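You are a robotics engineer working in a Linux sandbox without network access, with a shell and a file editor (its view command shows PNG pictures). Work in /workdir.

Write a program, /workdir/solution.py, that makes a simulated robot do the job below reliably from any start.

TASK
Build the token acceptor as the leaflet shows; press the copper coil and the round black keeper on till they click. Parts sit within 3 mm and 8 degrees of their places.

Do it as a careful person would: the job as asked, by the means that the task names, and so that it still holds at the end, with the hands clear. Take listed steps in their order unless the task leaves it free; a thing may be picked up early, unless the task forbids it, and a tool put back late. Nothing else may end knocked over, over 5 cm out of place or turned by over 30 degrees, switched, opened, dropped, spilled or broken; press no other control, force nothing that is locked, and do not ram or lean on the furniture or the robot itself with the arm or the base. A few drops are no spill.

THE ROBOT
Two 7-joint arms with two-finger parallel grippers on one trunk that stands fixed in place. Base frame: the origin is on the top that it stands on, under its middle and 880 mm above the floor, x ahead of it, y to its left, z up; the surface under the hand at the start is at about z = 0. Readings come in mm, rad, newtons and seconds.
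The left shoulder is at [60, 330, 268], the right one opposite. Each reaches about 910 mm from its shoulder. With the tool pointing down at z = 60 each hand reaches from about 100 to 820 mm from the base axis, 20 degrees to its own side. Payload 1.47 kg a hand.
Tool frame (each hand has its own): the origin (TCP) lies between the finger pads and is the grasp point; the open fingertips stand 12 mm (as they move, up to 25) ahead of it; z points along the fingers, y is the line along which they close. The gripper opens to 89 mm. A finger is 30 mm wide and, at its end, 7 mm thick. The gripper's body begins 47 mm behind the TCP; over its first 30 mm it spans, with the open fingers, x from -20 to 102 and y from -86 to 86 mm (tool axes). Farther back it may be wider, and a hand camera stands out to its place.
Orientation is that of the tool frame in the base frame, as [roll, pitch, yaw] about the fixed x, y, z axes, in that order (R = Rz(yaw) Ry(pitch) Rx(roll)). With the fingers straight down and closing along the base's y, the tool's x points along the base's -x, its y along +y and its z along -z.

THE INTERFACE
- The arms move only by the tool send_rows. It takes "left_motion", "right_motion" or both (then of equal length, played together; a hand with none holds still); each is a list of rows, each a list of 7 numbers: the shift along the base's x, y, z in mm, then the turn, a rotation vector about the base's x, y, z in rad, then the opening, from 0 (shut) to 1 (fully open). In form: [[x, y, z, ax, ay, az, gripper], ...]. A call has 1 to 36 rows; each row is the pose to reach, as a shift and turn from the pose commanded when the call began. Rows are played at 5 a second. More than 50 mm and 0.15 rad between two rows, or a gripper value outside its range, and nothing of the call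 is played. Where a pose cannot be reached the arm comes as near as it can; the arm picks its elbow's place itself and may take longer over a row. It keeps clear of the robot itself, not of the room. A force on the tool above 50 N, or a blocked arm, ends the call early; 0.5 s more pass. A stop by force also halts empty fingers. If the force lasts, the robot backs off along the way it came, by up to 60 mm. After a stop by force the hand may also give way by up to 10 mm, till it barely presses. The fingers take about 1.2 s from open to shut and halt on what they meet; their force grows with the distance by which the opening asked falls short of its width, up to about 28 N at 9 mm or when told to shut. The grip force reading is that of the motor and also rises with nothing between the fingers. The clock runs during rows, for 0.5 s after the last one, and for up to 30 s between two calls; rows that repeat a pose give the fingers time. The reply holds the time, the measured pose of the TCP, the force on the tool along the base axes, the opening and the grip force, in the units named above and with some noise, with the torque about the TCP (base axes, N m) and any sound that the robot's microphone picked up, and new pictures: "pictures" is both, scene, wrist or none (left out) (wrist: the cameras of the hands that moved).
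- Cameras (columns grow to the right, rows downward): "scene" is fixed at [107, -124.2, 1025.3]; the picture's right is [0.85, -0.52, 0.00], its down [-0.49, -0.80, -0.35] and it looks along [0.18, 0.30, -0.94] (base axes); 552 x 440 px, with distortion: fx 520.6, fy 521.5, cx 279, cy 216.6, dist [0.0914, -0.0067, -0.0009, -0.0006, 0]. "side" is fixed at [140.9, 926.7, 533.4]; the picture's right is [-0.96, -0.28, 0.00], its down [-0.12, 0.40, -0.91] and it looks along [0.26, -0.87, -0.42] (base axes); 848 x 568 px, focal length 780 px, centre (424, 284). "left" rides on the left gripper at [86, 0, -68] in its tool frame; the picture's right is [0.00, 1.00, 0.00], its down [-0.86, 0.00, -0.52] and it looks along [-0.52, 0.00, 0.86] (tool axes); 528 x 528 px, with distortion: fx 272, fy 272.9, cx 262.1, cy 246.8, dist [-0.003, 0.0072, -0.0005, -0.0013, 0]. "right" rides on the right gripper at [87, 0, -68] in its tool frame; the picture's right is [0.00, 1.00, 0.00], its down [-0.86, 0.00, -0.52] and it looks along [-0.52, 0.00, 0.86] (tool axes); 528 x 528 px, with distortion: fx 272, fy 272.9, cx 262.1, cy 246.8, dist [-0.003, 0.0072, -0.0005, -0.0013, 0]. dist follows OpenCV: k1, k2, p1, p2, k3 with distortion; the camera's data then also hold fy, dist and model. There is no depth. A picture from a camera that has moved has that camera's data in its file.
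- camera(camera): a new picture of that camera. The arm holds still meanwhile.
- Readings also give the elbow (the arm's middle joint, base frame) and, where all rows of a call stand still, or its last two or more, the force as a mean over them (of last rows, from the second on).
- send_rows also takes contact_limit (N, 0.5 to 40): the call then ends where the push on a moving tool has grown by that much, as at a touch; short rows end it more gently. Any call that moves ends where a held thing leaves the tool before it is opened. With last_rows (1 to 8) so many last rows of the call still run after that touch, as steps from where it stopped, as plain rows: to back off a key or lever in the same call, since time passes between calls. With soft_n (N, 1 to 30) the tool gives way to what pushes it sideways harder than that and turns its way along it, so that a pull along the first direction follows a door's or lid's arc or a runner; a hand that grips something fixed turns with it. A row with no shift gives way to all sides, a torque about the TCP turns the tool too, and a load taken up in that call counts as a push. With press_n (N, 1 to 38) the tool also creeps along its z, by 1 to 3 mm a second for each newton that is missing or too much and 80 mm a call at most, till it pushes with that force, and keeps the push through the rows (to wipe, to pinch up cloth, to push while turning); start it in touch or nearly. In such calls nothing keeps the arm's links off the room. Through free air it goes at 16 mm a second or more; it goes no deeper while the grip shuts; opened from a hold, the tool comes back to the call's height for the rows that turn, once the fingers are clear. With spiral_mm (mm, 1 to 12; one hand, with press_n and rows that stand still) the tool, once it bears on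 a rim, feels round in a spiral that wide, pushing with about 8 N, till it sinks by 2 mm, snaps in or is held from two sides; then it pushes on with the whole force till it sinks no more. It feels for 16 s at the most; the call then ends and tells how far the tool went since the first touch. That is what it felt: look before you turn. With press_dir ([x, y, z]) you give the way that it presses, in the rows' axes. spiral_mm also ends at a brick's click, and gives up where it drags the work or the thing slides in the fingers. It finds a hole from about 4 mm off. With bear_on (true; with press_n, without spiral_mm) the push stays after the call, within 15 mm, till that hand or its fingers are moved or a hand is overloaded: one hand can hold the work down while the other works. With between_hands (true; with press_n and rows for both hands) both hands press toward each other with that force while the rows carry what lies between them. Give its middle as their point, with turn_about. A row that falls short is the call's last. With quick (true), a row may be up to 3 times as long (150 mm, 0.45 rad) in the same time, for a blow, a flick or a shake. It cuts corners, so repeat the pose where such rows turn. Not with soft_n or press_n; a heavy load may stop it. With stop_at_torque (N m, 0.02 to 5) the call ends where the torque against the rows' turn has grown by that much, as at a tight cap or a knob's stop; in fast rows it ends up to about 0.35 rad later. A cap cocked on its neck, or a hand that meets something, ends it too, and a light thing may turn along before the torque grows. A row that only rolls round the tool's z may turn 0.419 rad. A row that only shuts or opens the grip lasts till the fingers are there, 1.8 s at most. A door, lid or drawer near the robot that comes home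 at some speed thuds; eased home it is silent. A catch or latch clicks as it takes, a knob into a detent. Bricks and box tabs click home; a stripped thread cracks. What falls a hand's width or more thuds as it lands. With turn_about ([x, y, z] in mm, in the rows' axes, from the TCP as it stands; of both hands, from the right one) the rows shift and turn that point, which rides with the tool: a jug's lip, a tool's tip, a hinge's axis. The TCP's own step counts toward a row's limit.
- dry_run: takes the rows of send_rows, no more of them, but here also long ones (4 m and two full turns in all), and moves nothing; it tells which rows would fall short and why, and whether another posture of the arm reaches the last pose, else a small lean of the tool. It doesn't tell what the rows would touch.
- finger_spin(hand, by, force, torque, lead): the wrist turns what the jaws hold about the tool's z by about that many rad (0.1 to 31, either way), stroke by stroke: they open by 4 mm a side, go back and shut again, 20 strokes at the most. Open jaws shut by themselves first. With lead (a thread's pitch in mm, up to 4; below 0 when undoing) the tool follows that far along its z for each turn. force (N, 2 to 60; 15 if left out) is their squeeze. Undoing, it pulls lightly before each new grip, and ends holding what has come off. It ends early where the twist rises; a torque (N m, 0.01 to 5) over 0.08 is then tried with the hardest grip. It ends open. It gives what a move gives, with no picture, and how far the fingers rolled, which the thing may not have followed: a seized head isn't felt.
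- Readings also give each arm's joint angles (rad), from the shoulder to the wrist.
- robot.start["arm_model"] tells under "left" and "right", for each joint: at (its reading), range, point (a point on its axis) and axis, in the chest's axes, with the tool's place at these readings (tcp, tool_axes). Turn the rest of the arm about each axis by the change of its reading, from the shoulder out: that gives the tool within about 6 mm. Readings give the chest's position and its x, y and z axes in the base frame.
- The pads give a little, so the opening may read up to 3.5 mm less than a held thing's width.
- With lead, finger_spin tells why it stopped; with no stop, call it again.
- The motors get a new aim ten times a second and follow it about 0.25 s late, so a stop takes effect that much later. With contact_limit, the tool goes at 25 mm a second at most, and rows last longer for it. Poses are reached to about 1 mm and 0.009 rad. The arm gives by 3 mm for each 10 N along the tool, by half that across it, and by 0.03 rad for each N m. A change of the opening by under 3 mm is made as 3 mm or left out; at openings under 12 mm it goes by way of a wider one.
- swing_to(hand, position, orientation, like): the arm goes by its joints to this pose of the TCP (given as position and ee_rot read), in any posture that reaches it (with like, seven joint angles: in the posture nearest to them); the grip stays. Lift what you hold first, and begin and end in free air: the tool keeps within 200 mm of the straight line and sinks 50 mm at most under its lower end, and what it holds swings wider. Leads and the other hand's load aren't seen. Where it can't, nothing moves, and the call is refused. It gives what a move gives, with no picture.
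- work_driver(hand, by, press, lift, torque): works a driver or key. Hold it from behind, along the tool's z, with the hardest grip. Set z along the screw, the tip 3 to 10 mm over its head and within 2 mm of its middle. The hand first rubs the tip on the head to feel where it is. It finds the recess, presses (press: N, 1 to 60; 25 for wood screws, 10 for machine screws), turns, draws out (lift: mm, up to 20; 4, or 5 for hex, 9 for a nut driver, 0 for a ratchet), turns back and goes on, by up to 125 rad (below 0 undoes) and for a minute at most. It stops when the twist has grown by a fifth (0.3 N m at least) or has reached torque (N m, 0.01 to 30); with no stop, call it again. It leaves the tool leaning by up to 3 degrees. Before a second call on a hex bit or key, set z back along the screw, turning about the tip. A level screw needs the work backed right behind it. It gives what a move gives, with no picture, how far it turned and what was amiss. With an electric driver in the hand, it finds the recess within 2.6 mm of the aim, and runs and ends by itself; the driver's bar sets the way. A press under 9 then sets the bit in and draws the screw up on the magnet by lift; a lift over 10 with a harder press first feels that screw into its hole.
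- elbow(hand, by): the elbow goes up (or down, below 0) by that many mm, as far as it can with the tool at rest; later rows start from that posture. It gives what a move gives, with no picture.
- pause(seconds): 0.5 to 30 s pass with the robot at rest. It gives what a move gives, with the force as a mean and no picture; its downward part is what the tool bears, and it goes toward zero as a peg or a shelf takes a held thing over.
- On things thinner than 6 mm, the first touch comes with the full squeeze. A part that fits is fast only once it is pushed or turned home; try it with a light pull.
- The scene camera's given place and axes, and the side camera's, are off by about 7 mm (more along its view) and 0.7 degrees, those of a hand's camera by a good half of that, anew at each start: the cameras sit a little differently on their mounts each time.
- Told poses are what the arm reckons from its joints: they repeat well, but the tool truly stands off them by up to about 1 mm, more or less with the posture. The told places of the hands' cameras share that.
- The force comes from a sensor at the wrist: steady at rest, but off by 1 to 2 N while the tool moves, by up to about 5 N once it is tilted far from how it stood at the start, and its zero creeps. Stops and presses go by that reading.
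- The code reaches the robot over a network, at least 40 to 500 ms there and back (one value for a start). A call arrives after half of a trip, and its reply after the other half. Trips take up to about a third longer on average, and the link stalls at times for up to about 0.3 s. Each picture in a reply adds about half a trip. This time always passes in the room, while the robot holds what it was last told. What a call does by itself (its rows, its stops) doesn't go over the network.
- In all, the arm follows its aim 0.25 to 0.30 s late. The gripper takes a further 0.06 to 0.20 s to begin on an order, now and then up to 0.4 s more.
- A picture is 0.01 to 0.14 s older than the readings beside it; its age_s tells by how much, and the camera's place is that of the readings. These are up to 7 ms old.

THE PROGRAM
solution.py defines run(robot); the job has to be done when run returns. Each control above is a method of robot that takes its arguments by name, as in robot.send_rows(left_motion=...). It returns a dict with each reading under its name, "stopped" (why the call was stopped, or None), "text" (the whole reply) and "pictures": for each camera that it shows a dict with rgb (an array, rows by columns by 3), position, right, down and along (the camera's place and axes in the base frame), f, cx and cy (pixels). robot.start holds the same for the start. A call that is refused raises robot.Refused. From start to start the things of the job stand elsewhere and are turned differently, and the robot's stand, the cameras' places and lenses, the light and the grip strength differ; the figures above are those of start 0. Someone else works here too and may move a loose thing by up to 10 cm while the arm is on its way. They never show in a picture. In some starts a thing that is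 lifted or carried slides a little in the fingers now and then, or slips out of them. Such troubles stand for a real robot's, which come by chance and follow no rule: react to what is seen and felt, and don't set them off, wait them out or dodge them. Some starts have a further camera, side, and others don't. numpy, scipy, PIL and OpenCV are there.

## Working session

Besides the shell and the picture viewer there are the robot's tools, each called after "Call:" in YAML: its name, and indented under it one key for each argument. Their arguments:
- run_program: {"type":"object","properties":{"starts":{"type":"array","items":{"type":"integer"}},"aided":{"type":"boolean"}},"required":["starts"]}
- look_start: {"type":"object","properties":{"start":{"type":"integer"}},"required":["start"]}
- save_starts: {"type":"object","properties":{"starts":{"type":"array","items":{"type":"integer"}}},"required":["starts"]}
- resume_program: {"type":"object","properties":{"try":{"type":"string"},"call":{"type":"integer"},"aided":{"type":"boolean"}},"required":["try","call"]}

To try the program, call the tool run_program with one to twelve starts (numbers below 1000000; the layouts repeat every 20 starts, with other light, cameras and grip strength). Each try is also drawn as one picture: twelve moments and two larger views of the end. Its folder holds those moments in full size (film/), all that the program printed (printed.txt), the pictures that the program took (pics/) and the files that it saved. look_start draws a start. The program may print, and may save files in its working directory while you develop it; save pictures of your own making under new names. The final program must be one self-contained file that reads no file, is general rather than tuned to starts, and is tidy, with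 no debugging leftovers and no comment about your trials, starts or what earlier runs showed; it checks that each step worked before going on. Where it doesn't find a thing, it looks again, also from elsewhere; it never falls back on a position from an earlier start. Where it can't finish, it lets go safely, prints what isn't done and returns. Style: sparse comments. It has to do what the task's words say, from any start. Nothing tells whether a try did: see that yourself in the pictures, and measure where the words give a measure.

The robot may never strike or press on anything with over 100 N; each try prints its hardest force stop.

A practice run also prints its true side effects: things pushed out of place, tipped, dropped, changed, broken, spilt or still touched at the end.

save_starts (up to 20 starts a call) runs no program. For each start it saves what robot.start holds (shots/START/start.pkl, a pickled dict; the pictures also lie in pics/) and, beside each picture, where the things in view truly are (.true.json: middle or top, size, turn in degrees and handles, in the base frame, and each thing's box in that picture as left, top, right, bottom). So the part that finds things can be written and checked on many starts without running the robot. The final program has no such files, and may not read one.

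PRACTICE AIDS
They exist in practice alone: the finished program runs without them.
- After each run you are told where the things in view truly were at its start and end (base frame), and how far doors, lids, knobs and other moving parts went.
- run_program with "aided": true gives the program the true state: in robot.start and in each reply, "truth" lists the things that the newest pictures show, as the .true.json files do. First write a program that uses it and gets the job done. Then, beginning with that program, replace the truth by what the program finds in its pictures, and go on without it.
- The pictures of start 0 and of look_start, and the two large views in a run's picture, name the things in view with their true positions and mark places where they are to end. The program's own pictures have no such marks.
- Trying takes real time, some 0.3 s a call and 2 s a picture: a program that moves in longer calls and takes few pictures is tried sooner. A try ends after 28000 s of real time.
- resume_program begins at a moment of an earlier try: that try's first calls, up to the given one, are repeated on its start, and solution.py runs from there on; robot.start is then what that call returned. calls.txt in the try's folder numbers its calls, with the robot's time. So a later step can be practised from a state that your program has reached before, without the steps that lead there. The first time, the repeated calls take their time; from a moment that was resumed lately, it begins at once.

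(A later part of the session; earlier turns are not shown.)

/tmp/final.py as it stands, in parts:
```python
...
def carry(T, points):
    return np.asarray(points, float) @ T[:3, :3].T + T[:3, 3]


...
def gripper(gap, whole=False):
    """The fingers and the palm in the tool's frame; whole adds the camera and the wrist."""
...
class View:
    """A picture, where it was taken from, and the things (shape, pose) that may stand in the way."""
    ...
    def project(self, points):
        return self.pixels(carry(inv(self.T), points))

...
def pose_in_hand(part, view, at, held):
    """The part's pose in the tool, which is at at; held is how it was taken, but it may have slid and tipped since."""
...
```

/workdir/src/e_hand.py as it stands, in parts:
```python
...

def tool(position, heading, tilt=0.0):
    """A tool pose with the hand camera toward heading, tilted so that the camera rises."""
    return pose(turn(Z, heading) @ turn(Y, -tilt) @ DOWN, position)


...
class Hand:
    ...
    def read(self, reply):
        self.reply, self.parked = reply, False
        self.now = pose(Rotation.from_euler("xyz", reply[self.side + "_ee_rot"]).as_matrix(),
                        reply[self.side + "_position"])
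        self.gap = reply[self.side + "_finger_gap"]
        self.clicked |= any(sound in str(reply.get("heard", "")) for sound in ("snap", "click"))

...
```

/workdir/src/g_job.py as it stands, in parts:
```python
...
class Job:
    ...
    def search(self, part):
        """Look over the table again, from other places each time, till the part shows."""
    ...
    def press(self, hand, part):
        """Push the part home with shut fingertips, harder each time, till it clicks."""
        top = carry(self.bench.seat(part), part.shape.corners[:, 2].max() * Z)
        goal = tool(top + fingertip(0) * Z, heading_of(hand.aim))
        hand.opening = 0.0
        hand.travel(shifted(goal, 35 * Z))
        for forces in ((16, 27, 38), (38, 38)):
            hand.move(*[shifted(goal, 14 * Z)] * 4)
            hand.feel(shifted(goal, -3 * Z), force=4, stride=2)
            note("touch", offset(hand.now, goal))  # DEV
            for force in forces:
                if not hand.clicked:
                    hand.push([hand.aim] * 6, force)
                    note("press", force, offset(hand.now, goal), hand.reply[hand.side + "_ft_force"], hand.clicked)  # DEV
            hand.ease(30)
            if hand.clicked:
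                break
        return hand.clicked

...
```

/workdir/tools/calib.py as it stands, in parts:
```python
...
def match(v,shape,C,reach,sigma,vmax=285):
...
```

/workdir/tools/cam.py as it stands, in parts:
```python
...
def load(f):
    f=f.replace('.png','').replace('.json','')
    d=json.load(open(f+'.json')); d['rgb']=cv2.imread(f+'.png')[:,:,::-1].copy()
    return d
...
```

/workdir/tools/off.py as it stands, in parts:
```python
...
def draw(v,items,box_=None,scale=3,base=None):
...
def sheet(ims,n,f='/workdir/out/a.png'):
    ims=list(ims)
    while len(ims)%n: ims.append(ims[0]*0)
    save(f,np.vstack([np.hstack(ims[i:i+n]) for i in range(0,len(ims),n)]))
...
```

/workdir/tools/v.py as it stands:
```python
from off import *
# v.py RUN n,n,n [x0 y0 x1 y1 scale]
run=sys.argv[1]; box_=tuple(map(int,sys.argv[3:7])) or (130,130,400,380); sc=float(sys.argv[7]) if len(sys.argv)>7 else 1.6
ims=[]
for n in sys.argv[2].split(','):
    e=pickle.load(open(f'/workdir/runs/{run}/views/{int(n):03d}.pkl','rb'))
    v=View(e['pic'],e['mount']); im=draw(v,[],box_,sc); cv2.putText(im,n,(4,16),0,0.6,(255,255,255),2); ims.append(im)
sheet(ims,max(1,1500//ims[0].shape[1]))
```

```bash
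cd /workdir; cat > tools/odd.py <<'EOF'
import sys, re, glob
# prints the unusual lines of run logs
for d in sorted(sum((glob.glob(f'/workdir/runs/{a}*') for a in sys.argv[1:]),[])):
    try: L=open(d+'/log.txt').read().splitlines()
    except OSError: continue
    print('==',d.split('/')[-1])
    for l in L:
        w=l.split(' ',3)[3]; nums=[float(x) for x in re.findall(r'-?\d+\.\d*',w)]
        odd=(w.startswith(('TROUBLE','REFUSED','UNSEATED','search','unreachable','slid','wiggle','put down')) or 'gone' in w
            or w.startswith('down') and not w.startswith('down 0')
            or w.startswith('plan') and ('False' in w or nums[0]>11)
            or w.startswith('inspect') and nums[0]<0.72 or w.startswith('pregrasp') and (nums[0]<0.65 or max(map(abs,nums[1:]))>1.5)
            or w.startswith('in hand') and (nums[0]<0.72 or max(map(abs,nums[1:]))>2)
            or w.startswith('frame') and (nums[0]<0.38 or max(map(abs,nums[1:]))>1.5)
            or w.startswith('seated') and nums[0]<0.6 or w.startswith('survey') and w!='survey ()'
            or w.startswith('calib') and nums[-1]<0.6 or w.startswith('press 38'))
        if odd: print(l[:190])
EOF
python tools/odd.py 016
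```

```text
== 016_start0
36 92s p13 TROUBLE the slug magnet is not in the fingers as meant
44 107s p15 inspect slug magnet gone
51 115s p18 search slug magnet right [100.99 -26.64   8.17]
56 139s p20 inspect slug magnet 0.62 ([101.2  -27.1    7.59] [-0. -0.  1.])
72 175s p23 down 1 [ 0.4  0.9 -0.5][ 0.3 -0.1  0.4] False
149 334s p41 unreachable 12.41 right
150 334s p41 plan credit switch True 13.06 right 38 53.00 -123.68 0.02 -61.81 0.00 [-6.   -4.   20.56]
162 365s p43 down 1 [ 0.3  0.2 10.2][ 0.1  0.1 -0.2] True
163 369s p43 down 2 [ 0.4  0.2 10.2][ 0.1  0.1 -0.2] True
164 372s p43 down 3 [-1.2 -0.2  8.8][-0.2 -0.3  0.3] True
165 376s p43 down 4 [ 0.1 -0.3 10.4][-0.   0.3 -0.2] True
166 380s p43 down 5 [ 0.4  0.2 10.4][-0.   0.1 -0.2] True
170 385s p44 down 6 [ 0.9 -0.4 10.1][ 0.  -0.   0.2] True
171 389s p44 down 7 [-0.8 -0.3  8.4][-0.  -0.  -0.2] True
172 392s p44 wiggle 0 [-0.8 -0.3  8.4][-0.  -0.  -0.2] True
173 395s p44 wiggle 0.70 [-0.7 -0.3  8.4][ 0.  -0.1  0.3] True
174 398s p44 wiggle -0.70 [-0.8 -0.2  8.5][ 0.  -0.  -0.5] True
175 401s p44 wiggle 1.50 [-0.7 -0.1  8.7][-0.4  0.1  1. ] True
176 404s p44 wiggle -1.50 [-0.8 -0.   8.7][-0.  -0.  -1.4] True
177 407s p44 wiggle 2.50 [-1.1 -0.4  8.2][-0.  -0.   2.1] True
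178 410s p44 wiggle -2.50 [-1.2 -0.2  8.5][ 0.  -0.  -2.5] True
184 418s p46 frame 0.64 [ 2.1 -0.4 -0. ][0.  0.  0.3]
184 418s p46 seated slug magnet 0.01 [0. 0. 0.][0. 0. 0.]
254 558s p67 seated lever keeper 0.58 [-0.3 -0.5  0. ][ 0.2 -0.5 -0. ]
263 574s p68 frame 0.50 [ 2.7  0.1 -0.1][-0.   0.   0.2]
263 574s p68 seated lever keeper 0.00 [0. 0. 0.][0. 0. 0.]
265 578s p69 frame 0.48 [-4.2  0.4 -0.3][-0.1 -0.1 -0.2]
== 016_start2
50 104s p17 plan weighing rocker False 37.65 left 40 55.00 -98.45 14.39 -68.94 59.00 [ 5.    1.73 23.37]
57 130s p18 put down [-0.2 -0.2  0.3][0.1 0.1 0.1] None
87 198s p25 unreachable 12.04 left
88 198s p25 unreachable 15.81 left
89 198s p25 plan token rail True 16.64 right 12 27.00 -4.06 19.09 20.40 25.64 [16.    0.   21.92]
95 214s p26 TROUBLE the right arm did not get there (stopped in row 12 (right hand): the held thing left the tool; the commanded pose is now the measured one)
102 229s p28 inspect token rail gone
109 236s p31 search token rail right [ 121.92 -143.2     6.08]
115 253s p33 unreachable 17.62 right
116 253s p33 plan token rail False 18.22 right 62 77.00 111.28 0.07 67.06 59.00 [-8.   -0.   16.86]
124 281s p34 put down [ 0.2 -0.1 -0.2][-0.1 -0.   0.1] None
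192 425s p48 down 1 [ 0.2 -0.3  0.3][-0.4 -0.   0.1] True
253 548s p68 in hand 0.63 [-0.  -0.1 -0.7][ 0. -0.  0.]
253 548s p68 slid? 0.54 [ 0.  -0.1 -0.9][0.  0.1 0. ]
258 557s p69 seated lever keeper 0.59 [-0.3 -0.5  0. ][-0.2  0.1 -0. ]
265 569s p70 seated lever keeper 0.49 [ 0.2  0.  -0. ][-0.2  0.5  0. ]
267 573s p71 seated lever keeper 0.58 [0.1 0.  0.2][-0.1 -0.4  0. ]
== 016_start7
66 142s p20 down 1 [-0.   0.2  0.1][0.3 0.3 0. ] False
121 246s p34 plan credit switch False 36.80 right 12 27.00 38.69 0.28 61.54 0.28 [10.   -0.   18.92]
128 268s p35 put down [0.2 0.1 0. ][-0.   0.1  0. ] None
135 279s p37 plan credit switch False 17.13 right 38 53.00 -30.46 12.88 92.79 59.00 [-10.     4.    23.06]
142 303s p38 put down [-0.1  0.2  0. ][ 0.1 -0.2  0. ] None
163 347s p44 seated slug magnet 0.00 [0. 0. 0.][0. 0. 0.]
229 473s p64 seated lever keeper 0.59 [-0.4 -0.1  0. ][-0.1 -0.4 -0. ]
235 483s p65 seated lever keeper 0.53 [ 0.2 -1.1 -0. ][ 0.1 -0.7 -0. ]
237 487s p66 seated lever keeper 0.58 [ 0.6 -0.3 -0.3][-0.2 -0.6 -0. ]
== 016_start9
51 105s p17 plan weighing rocker False 4.85 left 15 30.00 -30.10 0.05 87.13 0.00 [-17.    -0.66  20.48]
57 126s p18 TROUBLE the weighing rocker has slipped out
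69 150s p20 plan weighing rocker False 3.87 left 15 30.00 -19.59 0.01 88.31 0.00 [-10.    -0.66  21.48]
76 173s p21 put down [0.3 0.  0.6][-0. -0.  0.] None
122 259s p33 plan lockout coil False 14.59 left 22 31.00 -22.06 20.00 -67.83 59.00 [-4.   -0.   23.46]
127 272s p34 TROUBLE the left arm did not get there (stopped in row 4 (left hand): the held thing left the tool; the commanded pose is now the measured one)
135 287s p36 inspect lockout coil gone
142 293s p39 search lockout coil left [421.07 252.32  11.01]
148 306s p41 plan lockout coil False 6.43 left 22 37.00 -80.94 24.00 -67.44 52.00 [-4.    0.   22.96]
155 327s p42 put down [ 0.1 -0.3  0. ][-0.1 -0.   0.1] None
203 426s p53 frame 0.66 [ 2.  -1.   0.1][ 0.   0.  -0.1]
203 426s p53 seated slug magnet 0.00 [0. 0. 0.][0. 0. 0.]
206 430s p54 frame 0.65 [-2.5  0.9  0.3][-0.   0.   0.5]
206 430s p54 seated slug magnet 0.55 [ 0.8 -0.2  0.4][-0.4 -1.5 -2.8]
219 452s p61 inspect gate plate 0.71 ([ 413.91 -136.5    12.47] [-0. -0.  1.])
227 471s p63 in hand 0.56 [0.1 0.1 1.4][ 0.1  0.3 -0. ]
227 471s p63 slid? 0.61 [-0.   0.8  6.5][-0.7  3.7 -0.1]
229 475s p64 in hand 0.69 [ 0.1  0.  -0. ][ 0.1  0.2 -0.1]
229 475s p64 slid? 0.59 [ 0.6 -0.2 -0.4][ 0.1  1.  -0.2]
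249 521s p69 in hand 0.53 [-0.  -0.1  0.6][ 0.1 -0.   0.4]
249 521s p69 slid? 0.76 [-0.8  0.1  1.8][ 0.3  4.5 -0. ]
268 557s p74 pregrasp 0.02 [ 0.6  0.1 -0. ][-0.  0. -0.]
268 557s p74 TROUBLE the lever keeper is not where it was
276 572s p76 inspect lever keeper gone
283 580s p79 search lever keeper right [433.56 -68.66  20.26]
304 620s p84 seated lever keeper 0.59 [-0.5 -0.5  0. ][-0.3  0.7 -0. ]
313 636s p85 frame 0.61 [ 4.8 -1.5  0.1][ 0.  -0.   2.4]
313 636s p85 seated lever keeper 0.00 [0. 0. 0.][0. 0. 0.]
315 640s p86 frame 0.35 [-0.3  1.2  0.1][ 0.   0.1 -0.5]
315 640s p86 seated lever keeper 0.29 [-0.5 -1.   0.1][-0.6  3.   0.1]
317 646s p87 frame 0.42 [-4.6  0.6 -0.5][-0.1  0.  -1.4]
```

```bash
cd /workdir && cat > tools/t.py <<'EOF'
import re, sys
# t.py RUN first last: short form of the replies
t=open(f'/workdir/runs/{sys.argv[1]}/texts.txt').read(); a,b=map(int,sys.argv[2:4]); side=sys.argv[4]
for blk in t.split('--- ')[1:]:
    n=int(blk.split()[0])
    if a<=n<=b and 'camera' not in blk.split('\n')[0]:
        L=blk.splitlines()
        keep=[l for l in L[1:] if re.match(rf'({side}_position|{side}_ee_rot|{side}_ft_force|{side}_ft_torque|{side}_finger_gap|{side}_grip_force|stopped|heard|row)',l)]
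        print(L[0][:40],'|',' '.join(l.replace(side+'_','').replace('position','p').replace('ee_rot','r').replace('ft_force','F').replace('ft_torque','M').replace('finger_','').replace('_force','') for l in keep)[:230])
EOF
sed -n '/^14[0-9] /,/^185 /p' runs/016_start0/log.txt | cut -c1-160; python tools/t.py 016_start0 158 180 right; cd tools; python v.py 016_start0 43,44,45 120 120 420 400 1.65
```

```text
140 320s p39 checkpoint
148 334s p41 inspect credit switch 0.97 ([ 401.5  -134.92    5.82] [-0.  0.  1.])
149 334s p41 unreachable 12.41 right
150 334s p41 plan credit switch True 13.06 right 38 53.00 -123.68 0.02 -61.81 0.00 [-6.   -4.   20.56]
153 344s p42 pregrasp 1.04 [0.2 0.8 0. ][ 0.1 -0.   0.3]
154 348s p42 at pick [-0.  -0.2  0.1][-0.1 -0.  -0.2] None
155 350s p42 grip 38.10 38
158 356s p43 in hand 0.96 [-0.   0.3 -0.1][ 0.1 -1.1  0.1]
158 356s p43 frame 0.59 [-0.5 -0.1  0.3][ 0.   0.1 -0.4]
161 362s p43 down 0 [ 0.3  0.1 10.3][-0.2 -0.3  0.3] True
162 365s p43 down 1 [ 0.3  0.2 10.2][ 0.1  0.1 -0.2] True
163 369s p43 down 2 [ 0.4  0.2 10.2][ 0.1  0.1 -0.2] True
164 372s p43 down 3 [-1.2 -0.2  8.8][-0.2 -0.3  0.3] True
165 376s p43 down 4 [ 0.1 -0.3 10.4][-0.   0.3 -0.2] True
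166 380s p43 down 5 [ 0.4  0.2 10.4][-0.   0.1 -0.2] True
168 381s p44 in hand 0.90 [-0.   0.   0.3][-0.   0.3  0.1]
168 381s p44 frame 0.60 [-0.2 -0.   0.1][ 0.   0.1 -0. ]
170 385s p44 down 6 [ 0.9 -0.4 10.1][ 0.  -0.   0.2] True
171 389s p44 down 7 [-0.8 -0.3  8.4][-0.  -0.  -0.2] True
172 392s p44 wiggle 0 [-0.8 -0.3  8.4][-0.  -0.  -0.2] True
173 395s p44 wiggle 0.70 [-0.7 -0.3  8.4][ 0.  -0.1  0.3] True
174 398s p44 wiggle -0.70 [-0.8 -0.2  8.5][ 0.  -0.  -0.5] True
175 401s p44 wiggle 1.50 [-0.7 -0.1  8.7][-0.4  0.1  1. ] True
176 404s p44 wiggle -1.50 [-0.8 -0.   8.7][-0.  -0.  -1.4] True
177 407s p44 wiggle 2.50 [-1.1 -0.4  8.2][-0.  -0.   2.1] True
178 410s p44 wiggle -2.50 [-1.2 -0.2  8.5][ 0.  -0.  -2.5] True
181 413s p45 frame 0.62 [ 0.1 -0.1  0.1][ 0.   0.  -0.1]
181 413s p45 seated credit switch 0.81 [ 0.2 -0.3 -0. ][ 0.2 -0.1 -0.7]
184 418s p46 frame 0.64 [ 2.1 -0.4 -0. ][0.  0.  0.3]
184 418s p46 seated slug magnet 0.01 [0. 0. 0.][0. 0. 0.]
187 422s p47 frame 0.65 [-1.5  0.8  0. ][-0.1 -0.   0.3]
187 422s p47 seated slug magnet 0.69 [ 0.3 -0.3 -0.7][ 0.9 -1.3  0.2]
188 422s p48 frame 0.67 [-0. -0.  0.][-0.1  0.   0. ]
188 422s p48 seated weighing rocker 0.83 [ 0.8 -0.3  0. ][ 0.1 -1.9  1.8]
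189 422s p49 frame 0.68 [ 0. -0.  0.][-0.1  0.   0. ]
189 422s p49 seated token rail 0.88 [ 0.1 -0.4 -0. ][-0.4 -0.2  0.6]
190 422s p50 frame 0.67 [-0.  0.  0.][-0.1  0.  -0. ]
190 422s p50 seated lockout coil 0.83 [ 0.5  0.2 -0. ][ 0.5 -1.5 -0. ]
191 422s p51 frame 0.66 [ 0. -0.  0.][-0.1  0.   0. ]
191 422s p51 seated credit switch 0.78 [ 0.3 -0.  -0. ][ 0.  -0.3 -0.4]
191 422s p51 checkpoint
197 437s p53 inspect gate plate 0.81 ([400.37 -16.44  12.54] [-0.  0.  1.])
198 437s p53 plan gate plate True 5.21 right 12 27.00 -50.71 12.00 26.82 11.93 [12.    0.   24.92]
200 442s p54 pregrasp 0.87 [-0.  0.  0.][0. 0. 0.]
201 446s p54 at pick [-0.7 -0.1  0.2][-0.   0.  -0.1] None
202 448s p54 grip 11.90 12
205 454s p55 in hand 0.76 [-0.1  0.4 -0.1][-0.4 -0.1  0.1]
205 454s p55 frame 0.61 [-0.7 -0.2 -0.3][ 0.  -0.  -0.5]
209 464s p55 down 0 [-0.4  0.3  0.1][-0.1 -0.  -0.1] True
212 467s p56 frame 0.58 [-0.3 -0.1 -0.1][ 0.  -0.  -0.1]
212 467s p56 seated gate plate 0.71 [-0.4  1.8 -0.2][ 1.  -0.4  0. ]
214 471s p57 frame 0.64 [ 0.2  0.4 -0.1][ 0.1 -0.  -0. ]
214 471s p57 seated gate plate 0.68 [-0.6 -0.  -0.2][ 0.4 -0.4  0.2]
214 471s p57 checkpoint
220 485s p59 inspect return lever 0.90 ([309.8  195.02  18.01] [-0. -0.  1.])
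221 485s p59 plan return lever True 6.40 left 14 29.00 26.96 0.07 -122.56 0.00 [10.   -3.83 24.97]
223 492s p60 pregrasp 0.89 [ 0.2 -0.  -0. ][ 0.  -0.   0.2]
224 496s p60 at pick [ 0.2 -0.5 -0. ][0.  0.1 0.2] None
225 498s p60 grip 13.90 14
228 506s p61 in hand 0.73 [-0.1  0.   0.3][ 0.1 -0.3 -0.6]
228 506s p61 frame 0.39 [ 1.   0.3 -0. ][-0.  -0.1  0.8]
231 514s p61 down 0 [ 0.1 -0.1 -0.2][-0.   0.   0.3] True
234 518s p62 frame 0.40 [-0.1 -0.1  0.2][ 0. -0. -0.]
234 518s p62 seated return lever 0.91 [0.1 0.2 0.1][-1.  -1.8  0. ]
234 518s p62 checkpoint
241 532s p64 inspect lever keeper 0.82 ([ 314.05 -112.18   19.62] [ 0. -0.  1.])
242 532s p64 plan lever keeper True 1.63 right 16 31.00 -0.73 0.02 14.69 0.00 [-0.    0.   19.99]
244 539s p65 pregrasp 0.77 [-0.1 -0.1 -0. ][-0. -0.  0.]
245 543s p65 at pick [ 0.3 -0.1 -0.2][ 0.3 -0.1 -0. ] None
246 545s p65 grip 15.60 16
248 549s p66 in hand 0.83 [-0.   0.2 -0.4][-0.  -0.1  0. ]
248 549s p66 frame 0.60 [-0.8 -0.4 -0.4][-0.1 -0.  -0.7]
251 555s p66 down 0 [ 0.3 -0.3  1.3][ 0.   0.1 -0.1] True
254 558s p67 frame 0.57 [ 0.2  0.  -0.4][-0.1 -0.  -0. ]
254 558s p67 seated lever keeper 0.58 [-0.3 -0.5  0. ][ 0.2 -0.5 -0. ]
257 565s p67 touch [-0.1  0.3  1. ][-0.1  0.4 -0. ]
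258 567s p67 press 16 [0.1 0.3 0.5][ 0.2  0.2 -0. ] (-3.60 -3.90 17.40) False
259 569s p67 press 27 [ 0.1  0.3 -0.8][0.2 0.1 0.1] (-6.00 -7.10 29.30) True
263 574s p68 frame 0.50 [ 2.7  0.1 -0.1][-0.   0.   0.2]
263 574s p68 seated lever keeper 0.00 [0. 0. 0.][0. 0. 0.]
265 578s p69 frame 0.48 [-4.2  0.4 -0.3][-0.1 -0.1 -0.2]
265 578s p69 seated lever keeper 0.60 [ 1.2 -0.1 -1. ][-0.4  0.6 -0. ]
159 send_rows {} | p: [252.4, 35.5, 81.4] r: [-3.14, -0.015, -0.007] F: [0.1, 0.0, -0.2] M: [0.0, 0.02, 0.0] gap: 38.1 grip: 27.7
160 send_rows {} | p: [252.8, 36.3, 82.5] r: [3.138, -0.023, 0.003] F: [-0.1, -0.1, 0.0] M: [0.01, -0.01, 0.0] gap: 38.1 grip: 27.5
161 send_rows {'contact_limit': 4} | p: [252.9, 36.2, 78.8] r: [3.138, -0.023, 0.003] F: [-0.1, 0.5, 0.2] M: [-0.1, 0.0, 0.0] gap: 38.1 grip: 28.4 stopped in row 7 (right hand): the force on the tool changed by as much as was asked; the commanded pose now lies on the
162 send_rows {'contact_limit': 4} | p: [253.0, 36.1, 78.6] r: [-3.14, -0.016, -0.007] F: [-0.1, 0.2, 0.0] M: [-0.02, -0.02, 0.0] gap: 38.1 grip: 27.7 stopped in row 14 (right hand): the force on the tool changed by as much as was asked; the commanded pose now lies o
163 send_rows {'contact_limit': 4} | p: [253.1, 36.1, 78.6] r: [-3.14, -0.016, -0.007] F: [0.1, 0.5, 0.1] M: [-0.07, 0.01, 0.0] gap: 38.1 grip: 28.0 stopped in row 15 (right hand): the force on the tool changed by as much as was asked; the commanded pose now lies on 
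164 send_rows {'contact_limit': 4} | p: [251.4, 35.9, 77.3] r: [3.138, -0.023, 0.003] F: [-0.5, 0.2, -0.1] M: [-0.04, -0.03, 0.01] gap: 38.1 grip: 27.8 stopped in row 16 (right hand): the force on the tool changed by as much as was asked; the commanded pose now lies 
165 send_rows {'contact_limit': 4} | p: [252.8, 35.6, 78.8] r: [-3.142, -0.014, -0.006] F: [0.1, 0.7, -0.1] M: [-0.11, 0.0, -0.01] gap: 38.1 grip: 27.8 stopped in row 16 (right hand): the force on the tool changed by as much as was asked; the commanded pose now lies 
166 send_rows {'contact_limit': 4} | p: [253.1, 36.1, 78.8] r: [-3.142, -0.016, -0.006] F: [0.1, 0.5, -0.3] M: [-0.07, 0.01, 0.01] gap: 38.1 grip: 28.1 stopped in row 15 (right hand): the force on the tool changed by as much as was asked; the commanded pose now lies 
167 send_rows {} | p: [251.9, 36.4, 92.0] r: [-3.138, -0.026, 0.003] F: [-0.1, 0.4, -0.7] M: [-0.08, -0.01, -0.01] gap: 38.1 grip: 28.0
169 send_rows {} | p: [253.4, 35.0, 82.0] r: [-3.141, -0.014, 0.003] F: [-0.5, 0.3, 0.2] M: [-0.07, -0.08, 0.01] gap: 38.1 grip: 27.6
170 send_rows {'contact_limit': 4} | p: [253.5, 35.6, 78.6] r: [-3.141, -0.014, 0.003] F: [-0.2, 0.2, 0.5] M: [-0.06, -0.03, 0.0] gap: 38.1 grip: 27.8 stopped in row 7 (right hand): the force on the tool changed by as much as was asked; the commanded pose now lies on
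171 send_rows {'contact_limit': 4} | p: [251.7, 35.7, 76.9] r: [-3.142, -0.014, -0.005] F: [-0.3, 0.2, -0.3] M: [-0.07, -0.03, 0.01] gap: 38.1 grip: 27.7 stopped in row 16 (right hand): the force on the tool changed by as much as was asked; the commanded pose now lie
172 send_rows {'contact_limit': 6} | p: [251.7, 35.7, 76.9] r: [-3.142, -0.014, -0.005] F: [-0.3, 0.3, -0.2] M: [-0.09, -0.01, 0.0] gap: 38.1 grip: 27.4 stopped in row 12 (right hand): the force on the tool changed by as much as was asked; the commanded pose now lies
173 send_rows {'contact_limit': 6} | p: [251.8, 35.7, 76.9] r: [3.142, -0.016, 0.004] F: [-0.1, 0.6, -0.8] M: [-0.12, 0.0, 0.0] gap: 38.1 grip: 27.8 stopped in row 12 (right hand): the force on the tool changed by as much as was asked; the commanded pose now lies on 
174 send_rows {'contact_limit': 6} | p: [251.7, 35.7, 77.0] r: [3.142, -0.014, -0.01] F: [-0.5, 0.4, -0.2] M: [-0.1, -0.04, 0.0] gap: 38.1 grip: 27.6 stopped in row 12 (right hand): the force on the tool changed by as much as was asked; the commanded pose now lies on
175 send_rows {'contact_limit': 6} | p: [252.0, 36.1, 77.2] r: [3.135, -0.011, 0.016] F: [-0.5, 0.2, 0.1] M: [-0.07, -0.02, -0.01] gap: 38.1 grip: 27.8 stopped in row 11 (right hand): the force on the tool changed by as much as was asked; the commanded pose now lies 
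176 send_rows {'contact_limit': 6} | p: [251.7, 35.8, 77.2] r: [3.141, -0.014, -0.026] F: [-0.3, 0.3, -0.3] M: [-0.08, 0.01, 0.0] gap: 38.1 grip: 27.6 stopped in row 13 (right hand): the force on the tool changed by as much as was asked; the commanded pose now lies o
177 send_rows {'contact_limit': 6} | p: [251.6, 35.8, 76.7] r: [-3.142, -0.014, 0.035] F: [-0.4, 0.4, -0.4] M: [-0.06, -0.06, 0.0] gap: 38.1 grip: 27.9 stopped in row 12 (right hand): the force on the tool changed by as much as was asked; the commanded pose now lies 
178 send_rows {'contact_limit': 6} | p: [251.2, 35.5, 77.0] r: [-3.141, -0.014, -0.045] F: [-0.7, 0.4, 0.1] M: [-0.1, -0.03, 0.0] gap: 38.1 grip: 27.6 stopped in row 13 (right hand): the force on the tool changed by as much as was asked; the commanded pose now lies o
179 send_rows {} | p: [251.2, 35.5, 76.9] r: [-3.141, -0.014, -0.045] F: [-0.3, 0.4, -0.3] M: [-0.08, -0.05, -0.01] gap: 41.1 grip: 0.2
180 send_rows {} | p: [251.2, 36.0, 122.5] r: [-3.141, -0.014, -0.045] F: [-0.5, 0.5, -0.5] M: [-0.08, -0.07, -0.01] gap: 41.1 grip: 0.1
```

View /workdir/out/a.png

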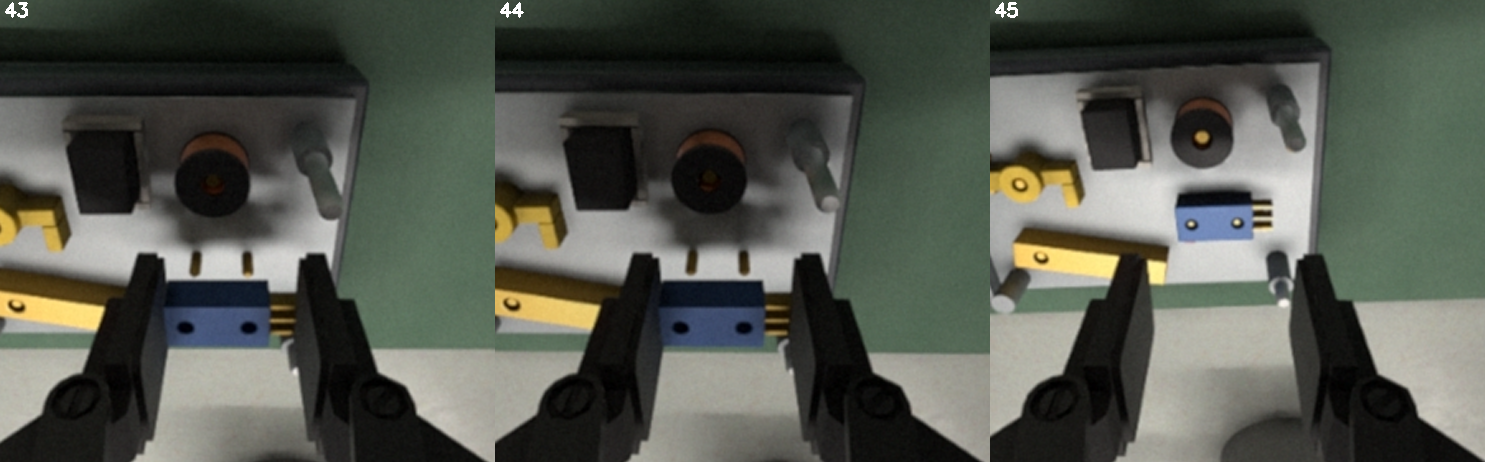

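```bash
cd /workdir && python - <<'EOF'
import glob,re,collections,pickle
D=collections.defaultdict(list)
for f in sorted(glob.glob('runs/01[2-9]*/log.txt')):
    part=None; seq=[]
    for l in open(f):
        w=l.split(' ',3)[3]
        if w.startswith('plan'): part=' '.join(w.split()[1:3]); D[part].append([f[5:-8]])
        if w.startswith(('down','wiggle')):
            m=re.search(r'\[([^\]]*)\]',w); v=[float(x) for x in m.group(1).split()]
            D[part][-1].append('%.1f,%.1f:%.1f'%tuple(v[:3]))
for p in D:
    print(p)
    for s in D[p]:
        if len(s)>1: print('   ',' '.join(s)[:200])
e=pickle.load(open('runs/016_start0/views/044.pkl','rb'))
for k in ('credit switch','token acceptor chassis','token rail'): print(e['truth'][k])
print(e['tool'][:3,3], e['chassis'][:3,3])
EOF
```

```text
slug magnet
    012_start12 -0.7,0.5:2.8
    013_start13 0.2,-0.2:4.4
    013_start13 -0.1,-0.3:2.7
    013_start6 -0.2,0.2:2.4
    014_start11 0.3,0.2:0.4
    014_start14 -0.2,-0.2:4.2 -0.4,-0.1:4.4 0.6,1.6:5.5 -0.3,-0.9:-0.5
    016_start0 -0.1,-0.7:5.6 0.4,0.9:-0.5
    016_start2 -0.2,0.3:0.8
    016_start7 0.2,-0.0:-0.6
    016_start9 -0.3,-0.3:-1.0
weighing rocker
    012_start12 0.4,-0.4:10.7
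    013_start13 0.5,0.1:-0.2
    013_start6 0.4,0.1:-0.7
    014_start11 -0.2,-0.4:-0.9
    014_start14 0.1,0.4:0.2
    016_start0 0.1,-0.3:0.6
    016_start2 0.2,-0.3:-0.7
    016_start7 -0.1,-0.3:11.6 -0.0,0.2:0.1
    016_start9 0.1,-0.1:0.1
token rail
    012_start12 0.3,-0.1:10.2
    013_start13 0.1,-1.0:0.4
    013_start6 -0.2,-0.5:-0.1
    014_start11 0.1,-0.3:-0.3
    014_start14 0.4,-0.0:-0.7
    016_start0 -0.2,0.5:-0.5
    016_start2 -0.1,-0.2:-0.7
    016_start7 0.2,-0.0:-0.2
    016_start9 -0.3,-0.5:0.3
lockout coil
    012_start12 -0.0,-0.1:0.6
    013_start13 0.2,0.1:0.7
    013_start13 -0.0,0.1:11.5
    013_start13 0.3,0.3:11.4
    013_start13 -0.2,0.1:10.6
    013_start13 0.3,0.3:11.4
    013_start13 0.5,-0.1:12.3
    013_start6 0.2,-0.1:0.4
    014_start11 0.6,0.2:0.3
    014_start14 0.0,-0.6:1.4
    016_start0 0.1,0.1:0.6
    016_start2 -0.0,-0.4:0.8
    016_start7 0.5,0.1:1.2
    016_start9 0.1,0.0:1.3
credit switch
    012_start12 0.3,0.1:9.8
    014_start11 -0.1,-0.1:0.0
    014_start14 -0.1,0.0:9.8 -0.0,0.5:0.4
    016_start0 0.3,0.1:10.3 0.3,0.2:10.2 0.4,0.2:10.2 -1.2,-0.2:8.8 0.1,-0.3:10.4 0.4,0.2:10.4 0.9,-0.4:10.1 -0.8,-0.3:8.4 -0.8,-0.3:8.4 -0.7,-0.3:8.4 -0.8,-0.2:8.5 -0.7,-0.1:8.7 -0.8,-0.0:8.7 -1.1,-0.4:8
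    016_start2 0.1,0.2:9.7 0.2,-0.3:0.3
    016_start7 0.1,0.4:-0.9
    016_start9 0.1,0.3:-0.1
gate plate
    012_start12 0.4,0.4:-0.0
    014_start11 0.3,0.4:0.4
    014_start14 0.1,-0.5:0.7
    016_start0 -0.4,0.3:0.1
    016_start2 0.3,0.1:0.2
    016_start7 0.0,0.5:1.4
    016_start9 0.2,0.1:-0.7
return lever
    012_start12 -0.1,-0.3:-0.9
    014_start11 0.1,0.1:-0.6
    014_start14 -0.2,-0.1:0.7
    016_start0 0.1,-0.1:-0.2
    016_start2 -0.1,-0.3:-0.3
    016_start7 0.9,-0.1:1.9
    016_start9 0.0,-0.1:0.2
lever keeper
    012_start12 0.7,-0.1:5.7
    014_start11 0.7,-0.0:1.5
    015_start14 0.3,0.4:2.2
    016_start0 0.3,-0.3:1.3
    016_start2 0.5,0.2:1.9
    016_start7 0.5,-0.7:1.9
    016_start9 -0.1,-0.1:1.4
{'name': 'credit switch', 'centre': [245.0, 37.0, 71.0], 'size': [38.0, 19.0, 12.0], 'yaw': -90.0, 'tilt': 2, 'foot_top_z': [65.0, 78.0]}
{'name': 'token acceptor chassis', 'centre': [255.0, 72.0, 49.0], 'size': [154.0, 110.0, 73.0], 'yaw': -90.0, 'tilt': 0, 'foot_top_z': [12.0, 85.0]}
{'name': 'token rail', 'centre': [229.0, 92.0, 47.0], 'size': [62.0, 12.0, 12.0], 'yaw': 78.0, 'tilt': 0, 'foot_top_z': [41.0, 53.0]}
[251.65094034  36.75882908  91.84208317] [255.7696607   69.74514015   0.        ]
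```

```bash
cd /workdir && cat tools/off.py; cd tools; python - <<'EOF'
from off import *
ims=[]
for run,n in (('016_start2',68),('016_start2',69),('016_start2',70),('016_start2',71),('016_start7',65),('016_start9',86)):
    e=pickle.load(open(f'/workdir/runs/{run}/views/{n:03d}.pkl','rb'))
    v=View(e['pic'],e['mount']); c=v.project(carry(e['chassis']@KEEPER.place,[0,0,5])).astype(int)
    im=draw(v,[],(c[0]-70,c[1]-70,c[0]+70,c[1]+70),3.4); ims.append(im)
sheet(ims,3)
EOF
```

```text
import sys,pickle,time,os; sys.path.insert(0,'/workdir/src'); sys.path.insert(0,'/workdir/tools')
from d_find import *
from cam import save
np.set_printoptions(precision=2,suppress=True,linewidth=170)
def data(s): return pickle.load(open(f'/workdir/data/{s}.pkl','rb'))
def mk(e,mount=np.eye(4),frame=None):
    v=View(e['pic'],mount,[(gripper(e['gap']),e['tool'])]+([(CHASSIS,frame)] if frame is not None else []))
    v.e=e
    return v.segment(Bench(frame)) if frame is not None else v
def draw(v,items,box_=None,scale=3,base=None):
    x0,y0,x1,y1=box_ or (0,0,528,330)
    M=np.array([[scale,0,-x0*scale],[0,scale,-y0*scale]],float)
    im=cv2.warpAffine((v.rgb if base is None else base).astype(np.uint8),M,(int((x1-x0)*scale),int((y1-y0)*scale)),flags=cv2.INTER_CUBIC)
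    for shape,T in items:
        C=inv(v.T)@T; eye=inv(C)[:3,3]; P=shape.outline(eye)[0]; P=P[~shape.hides(P,eye)]
        for u in (v.pixels(carry(C,P))-[x0,y0])*scale:
            if abs(u).max()<5000: cv2.circle(im,(int(round(u[0])),int(round(u[1]))),1 if scale>2.5 else 0,(255,0,255),-1)
    return im
def sheet(ims,n,f='/workdir/out/a.png'):
    ims=list(ims)
    while len(ims)%n: ims.append(ims[0]*0)
    save(f,np.vstack([np.hstack(ims[i:i+n]) for i in range(0,len(ims),n)]))
def cal(s): return pickle.load(open(f'/workdir/data/cal{s}.pkl','rb'))
def views(s,pick):
    D=data(s); c=cal(s)
    return [mk(e,*c[e['side']]) for e in D['log'] if pick(e)]
def paint(v):
    m=v.maps; im=np.full(v.rgb.shape,128.0)
    k=m['black'][...,None]; im=128-110*k*np.ones(3)
    for c,col in (('copper',(200,110,20)),('yellow',(255,240,0)),('red',(255,0,0)),('blue',(0,60,255)),('teal',(0,230,230))):
        w=np.clip(m[c],0,1)[...,None]; im=im*(1-w)+w*np.array(col)
    im[~v.clear]*=[0.85,1,0.85]
    return im.astype(np.uint8)
```

View /workdir/out/a.png

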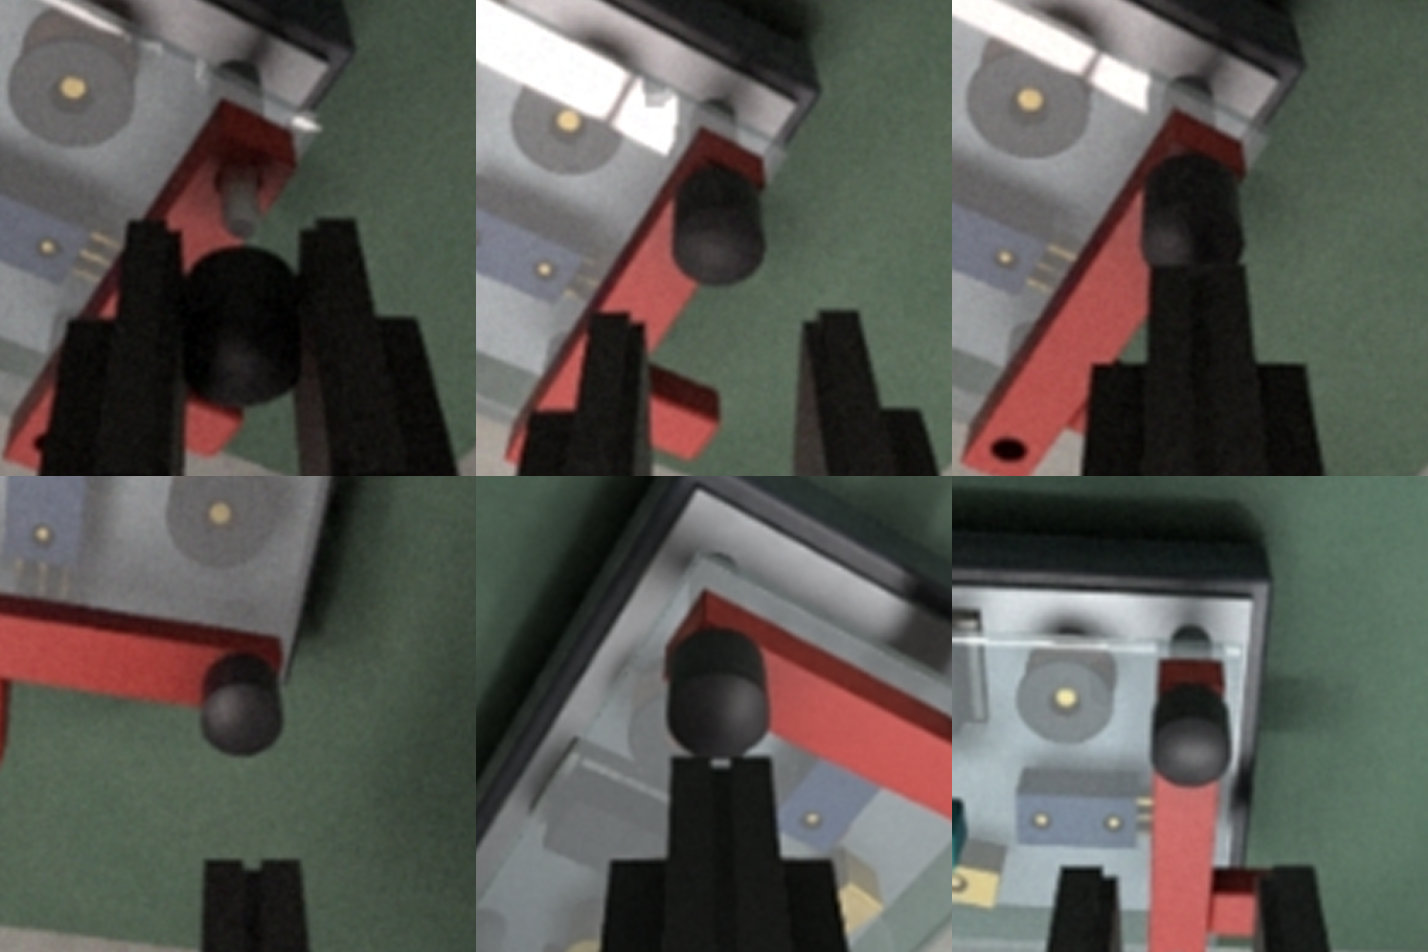

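```bash
cd /workdir && sed -n '/^8[0-9] /,/^12[5-9] /p' runs/016_start2/log.txt | cut -c1-170 | head -24; python tools/t.py 016_start2 93 98 right;  sed -n '/^2[12][0-9] /,/^26[0-9] /p' runs/016_start9/log.txt | cut -c1-170 | head -34; python tools/t.py 016_start9 54 60 left; python tools/t.py 016_start9 126 129 left; cd tools; python - <<'EOF'
from off import *
ims=[]
for run,n in (('016_start9',63),('016_start9',64),('016_start9',69)):
    e=pickle.load(open(f'/workdir/runs/{run}/views/{n:03d}.pkl','rb'))
    v=View(e['pic'],e['mount'],[(gripper(round(e['gap']-2)),e['tool'])]); name,held=e['held']; part=[p for p in PARTS if p.name==name][0]
    T=pose_in_hand(part,v,e['tool'],held); print(name,e['truth'][name],e['tool']@T)
    ims.append(draw(v,[(part.shape,e['tool']@T)],(60,90,460,490),1.25))
sheet(ims,3)
EOF
rm -f log.txt
```

```text
84 190s p25 inspect token rail 0.95 ([ 154.23 -223.63   14.32] [ 0.23 -0.26  0.94])
87 198s p25 unreachable 12.04 left
88 198s p25 unreachable 15.81 left
89 198s p25 plan token rail True 16.64 right 12 27.00 -4.06 19.09 20.40 25.64 [16.    0.   21.92]
92 203s p26 pregrasp 1.04 [-0.4  0.3 -0. ][-0.   0.   0.1]
93 209s p26 at pick [ 0.8  0.6 -0.1][ 0.   0.1 -0.2] None
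94 211s p26 grip 12.00 12
95 214s p26 TROUBLE the right arm did not get there (stopped in row 12 (right hand): the held thing left the tool; the commanded pose is now the measured one)
102 229s p28 inspect token rail gone
109 236s p31 search token rail right [ 121.92 -143.2     6.08]
114 253s p33 inspect token rail 0.97 ([ 121.83 -143.67    5.78] [0. 1. 0.])
115 253s p33 unreachable 17.62 right
116 253s p33 plan token rail False 18.22 right 62 77.00 111.28 0.07 67.06 59.00 [-8.   -0.   16.86]
119 263s p34 pregrasp 1.01 [ 0.5  0.2 -0. ][ 0.  -0.1 -0.2]
120 268s p34 at pick [-0.4  0.1  0.2][-0.  -0.2 -0.2] None
121 270s p34 grip 62.10 62
124 281s p34 put down [ 0.2 -0.1 -0.2][-0.1 -0.   0.1] None
130 294s p36 inspect token rail 1.02 ([ 318.38 -381.39    5.95] [-0. -0.  1.])
131 294s p36 plan token rail True 4.45 right 12 27.00 -23.22 12.00 20.15 11.93 [-4.    0.   23.42]
133 300s p37 pregrasp 1.03 [-0.2  0.1 -0. ][-0.  -0.1  0.2]
134 304s p37 at pick [ 0.5 -0.3 -0.3][ 0.2 -0.  -0. ] None
135 306s p37 grip 12.00 12
138 313s p38 in hand 0.95 [-0.  -0.1 -0.2][-0.2  0.   0.3]
138 313s p38 frame 0.70 [-0.1  0.4  0.4][-0.1  0.  -0.2]
93 send_rows {'contact_limit': 6} | p: [142.5, -226.5, 38.2] r: [2.877, 0.204, 0.768] F: [-0.3, -0.6, 0.7] M: [0.13, -0.03, 0.02] gap: 26.9 grip: 0.0
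94 send_rows {} | p: [141.1, -227.6, 38.0] r: [2.877, 0.204, 0.77] F: [-0.5, -0.6, 1.2] M: [0.09, -0.01, 0.03] gap: 12.0 grip: 28.0
95 send_rows {} | p: [188.0, -139.8, 134.7] r: [3.012, 0.34, 1.077] F: [-0.4, -0.4, 0.4] M: [0.08, -0.04, 0.03] gap: 0.0 grip: 21.9 heard: thud stopped in row 12 (right hand): the held thing left the tool; the commanded pose is now the measured one
96 send_rows {} | p: [187.7, -140.2, 149.6] r: [3.013, 0.335, 1.075] F: [-0.4, -0.5, 0.4] M: [0.11, -0.05, 0.02] gap: 0.0 grip: 22.4
97 swing_to {'hand': 'right', 'position' | p: [279.9, -480.4, 174.8] r: [3.14, 0.002, -0.595] F: [-0.1, -0.3, 0.3] M: [0.05, -0.02, 0.0] gap: 0.0 grip: 22.5
98 swing_to {'hand': 'right', 'position' | p: [152.0, -200.7, 150.3] r: [3.138, 0.208, 1.639] F: [-0.3, -0.5, 0.5] M: [0.1, -0.03, 0.01] gap: 0.0 grip: 22.3
210 437s p56 frame 0.73 [ 0.   0.  -0.3][-0. -0. -0.]
210 437s p56 seated weighing rocker 0.94 [ 0.2 -0.7  0. ][-0.1 -0.8  0.7]
211 437s p57 frame 0.72 [-0.   0.  -0.3][-0. -0.  0.]
211 437s p57 seated token rail 0.98 [ 0.3 -1.1 -0. ][-1.2 -2.9  0.5]
212 437s p58 frame 0.72 [ 0.  -0.  -0.3][-0. -0.  0.]
212 437s p58 seated lockout coil 0.83 [-0.1 -0.4  0. ][ 0.   0.5 -0. ]
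213 437s p59 frame 0.72 [ 0.  -0.  -0.3][-0. -0. -0.]
213 437s p59 seated credit switch 0.98 [ 0.5 -0.2 -0. ][-0.2 -2.5 -0.3]
213 437s p59 checkpoint
219 452s p61 inspect gate plate 0.71 ([ 413.91 -136.5    12.47] [-0. -0.  1.])
220 452s p61 plan gate plate True 1.36 right 12 27.00 -98.07 0.16 28.59 0.00 [-0.    0.   19.92]
222 458s p62 pregrasp 0.76 [-0.4  0.2 -0. ][-0.1 -0.   0. ]
223 462s p62 at pick [-0.   0.3 -0. ][-0.1 -0.1  0.1] None
224 463s p62 grip 11.90 12
227 471s p63 in hand 0.56 [0.1 0.1 1.4][ 0.1  0.3 -0. ]
227 471s p63 slid? 0.61 [-0.   0.8  6.5][-0.7  3.7 -0.1]
227 471s p63 frame 0.55 [0.  0.1 0. ][-0.1  0.  -0.3]
229 475s p64 in hand 0.69 [ 0.1  0.  -0. ][ 0.1  0.2 -0.1]
229 475s p64 slid? 0.59 [ 0.6 -0.2 -0.4][ 0.1  1.  -0.2]
229 475s p64 frame 0.47 [-0.1 -0.  -0. ][-0.1  0.  -0.1]
231 485s p64 down 0 [ 0.2  0.1 -0.7][-0.1  0.   0.1] True
234 488s p65 frame 0.45 [ 0.1 -0.1  0. ][-0.1  0.   0. ]
234 488s p65 seated gate plate 0.69 [ 0.   0.5 -0.1][ 0.2 -0.4  0.1]
234 488s p65 checkpoint
241 502s p67 inspect return lever 0.90 ([449.37 123.44  17.8 ] [0. 0. 1.])
242 502s p67 plan return lever True 2.99 left 14 29.00 -95.14 0.08 61.28 0.00 [-10.     3.83  21.97]
244 509s p68 pregrasp 0.86 [-0.1 -0.6 -0. ][-0.1 -0.   0. ]
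245 513s p68 at pick [0.2 0.1 0.3][-0.1 -0.   0. ] None
246 514s p68 grip 14.00 14
249 521s p69 in hand 0.53 [-0.  -0.1  0.6][ 0.1 -0.   0.4]
249 521s p69 slid? 0.76 [-0.8  0.1  1.8][ 0.3  4.5 -0. ]
249 521s p69 frame 0.50 [-0.8  0.3  0.1][0.  0.  0.3]
251 524s p70 in hand 0.90 [-0.1  0.1  0.1][ 0.1 -0.1 -0.1]
251 524s p70 frame 0.51 [ 0.4 -0.1 -0. ][0. 0. 0.]
54 send_rows {'contact_limit': 6} | p: [350.1, 89.5, 39.4] r: [-3.14, 0.002, -1.211] F: [0.4, -0.3, 0.1] M: [0.04, 0.07, 0.01] gap: 29.5 grip: 0.2
55 send_rows {} | p: [349.5, 88.8, 39.7] r: [-3.14, 0.002, -1.211] F: [0.3, -0.3, -0.3] M: [0.05, 0.05, 0.01] gap: 11.9 grip: 27.8
56 send_rows {} | p: [358.3, 158.2, 135.3] r: [3.14, -0.003, 0.731] F: [0.5, -0.7, -0.4] M: [0.1, 0.08, 0.01] gap: 7.9 grip: 27.6
57 send_rows {} | p: [359.7, 169.1, 52.9] r: [3.14, -0.003, 1.025] F: [0.3, -0.5, -0.2] M: [0.08, 0.04, -0.01] gap: 7.9 grip: 27.8
58 send_rows {} | p: [351.1, 99.3, 135.0] r: [-3.14, -0.003, -0.915] F: [0.0, 0.1, -0.5] M: [-0.01, 0.02, 0.0] gap: 7.9 grip: 27.8
59 send_rows {} | p: [350.2, 89.3, 53.0] r: [-3.14, -0.003, -1.211] F: [0.4, -0.5, -0.2] M: [0.07, 0.06, 0.01] gap: 7.9 grip: 27.7
60 send_rows {} | p: [350.1, 89.3, 54.0] r: [-3.14, -0.003, -1.211] F: [0.4, -0.3, -0.2] M: [0.03, 0.06, 0.02] gap: 29.9 grip: 0.1
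126 send_rows {} | p: [415.1, 237.7, 33.5] r: [2.792, 0.002, -0.639] F: [-1.3, -0.7, 2.8] M: [0.04, 0.07, -0.04] gap: 20.9 grip: 27.6
127 send_rows {} | p: [415.7, 237.6, 103.8] r: [2.796, 0.0, -0.639] F: [0.1, -0.5, -0.2] M: [0.06, 0.02, -0.04] gap: 0.0 grip: 21.4 stopped in row 4 (left hand): the held thing left the tool; the commanded pose is now the measured one
128 send_rows {} | p: [419.5, 243.5, 135.4] r: [2.796, 0.0, -0.639] F: [-0.1, -0.4, -0.2] M: [0.04, -0.01, -0.01] gap: 0.0 grip: 21.2
129 send_rows {} | p: [419.8, 242.8, 149.8] r: [2.794, 0.0, -0.639] F: [0.3, -0.1, -0.2] M: [0.01, 0.05, -0.04] gap: 0.0 grip: 21.7
gate plate {'name': 'gate plate', 'centre': [255.0, 19.0, 101.0], 'size': [134.0, 92.0, 19.0], 'yaw': -90.0, 'tilt': 4, 'foot_top_z': [86.0, 115.0]} [[  0.     1.    -0.02 256.01]
 [ -1.     0.    -0.07  19.02]
 [ -0.07   0.02   1.    90.43]
 [  0.     0.     0.     1.  ]]
gate plate {'name': 'gate plate', 'centre': [254.0, 20.0, 104.0], 'size': [134.0, 92.0, 19.0], 'yaw': -90.0, 'tilt': 1, 'foot_top_z': [93.0, 114.0]} [[  0.     1.     0.01 254.68]
 [ -1.     0.     0.07  19.88]
 [  0.07  -0.01   1.    98.28]
 [  0.     0.     0.     1.  ]]
return lever {'name': 'return lever', 'centre': [254.0, -48.0, 100.0], 'size': [37.0, 88.0, 11.0], 'yaw': -90.0, 'tilt': 5, 'foot_top_z': [91.0, 109.0]} [[  1.     0.    -0.08 254.54]
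 [ -0.     1.    -0.   -36.72]
 [  0.08   0.     1.   100.59]
 [  0.     0.     0.     1.  ]]
```

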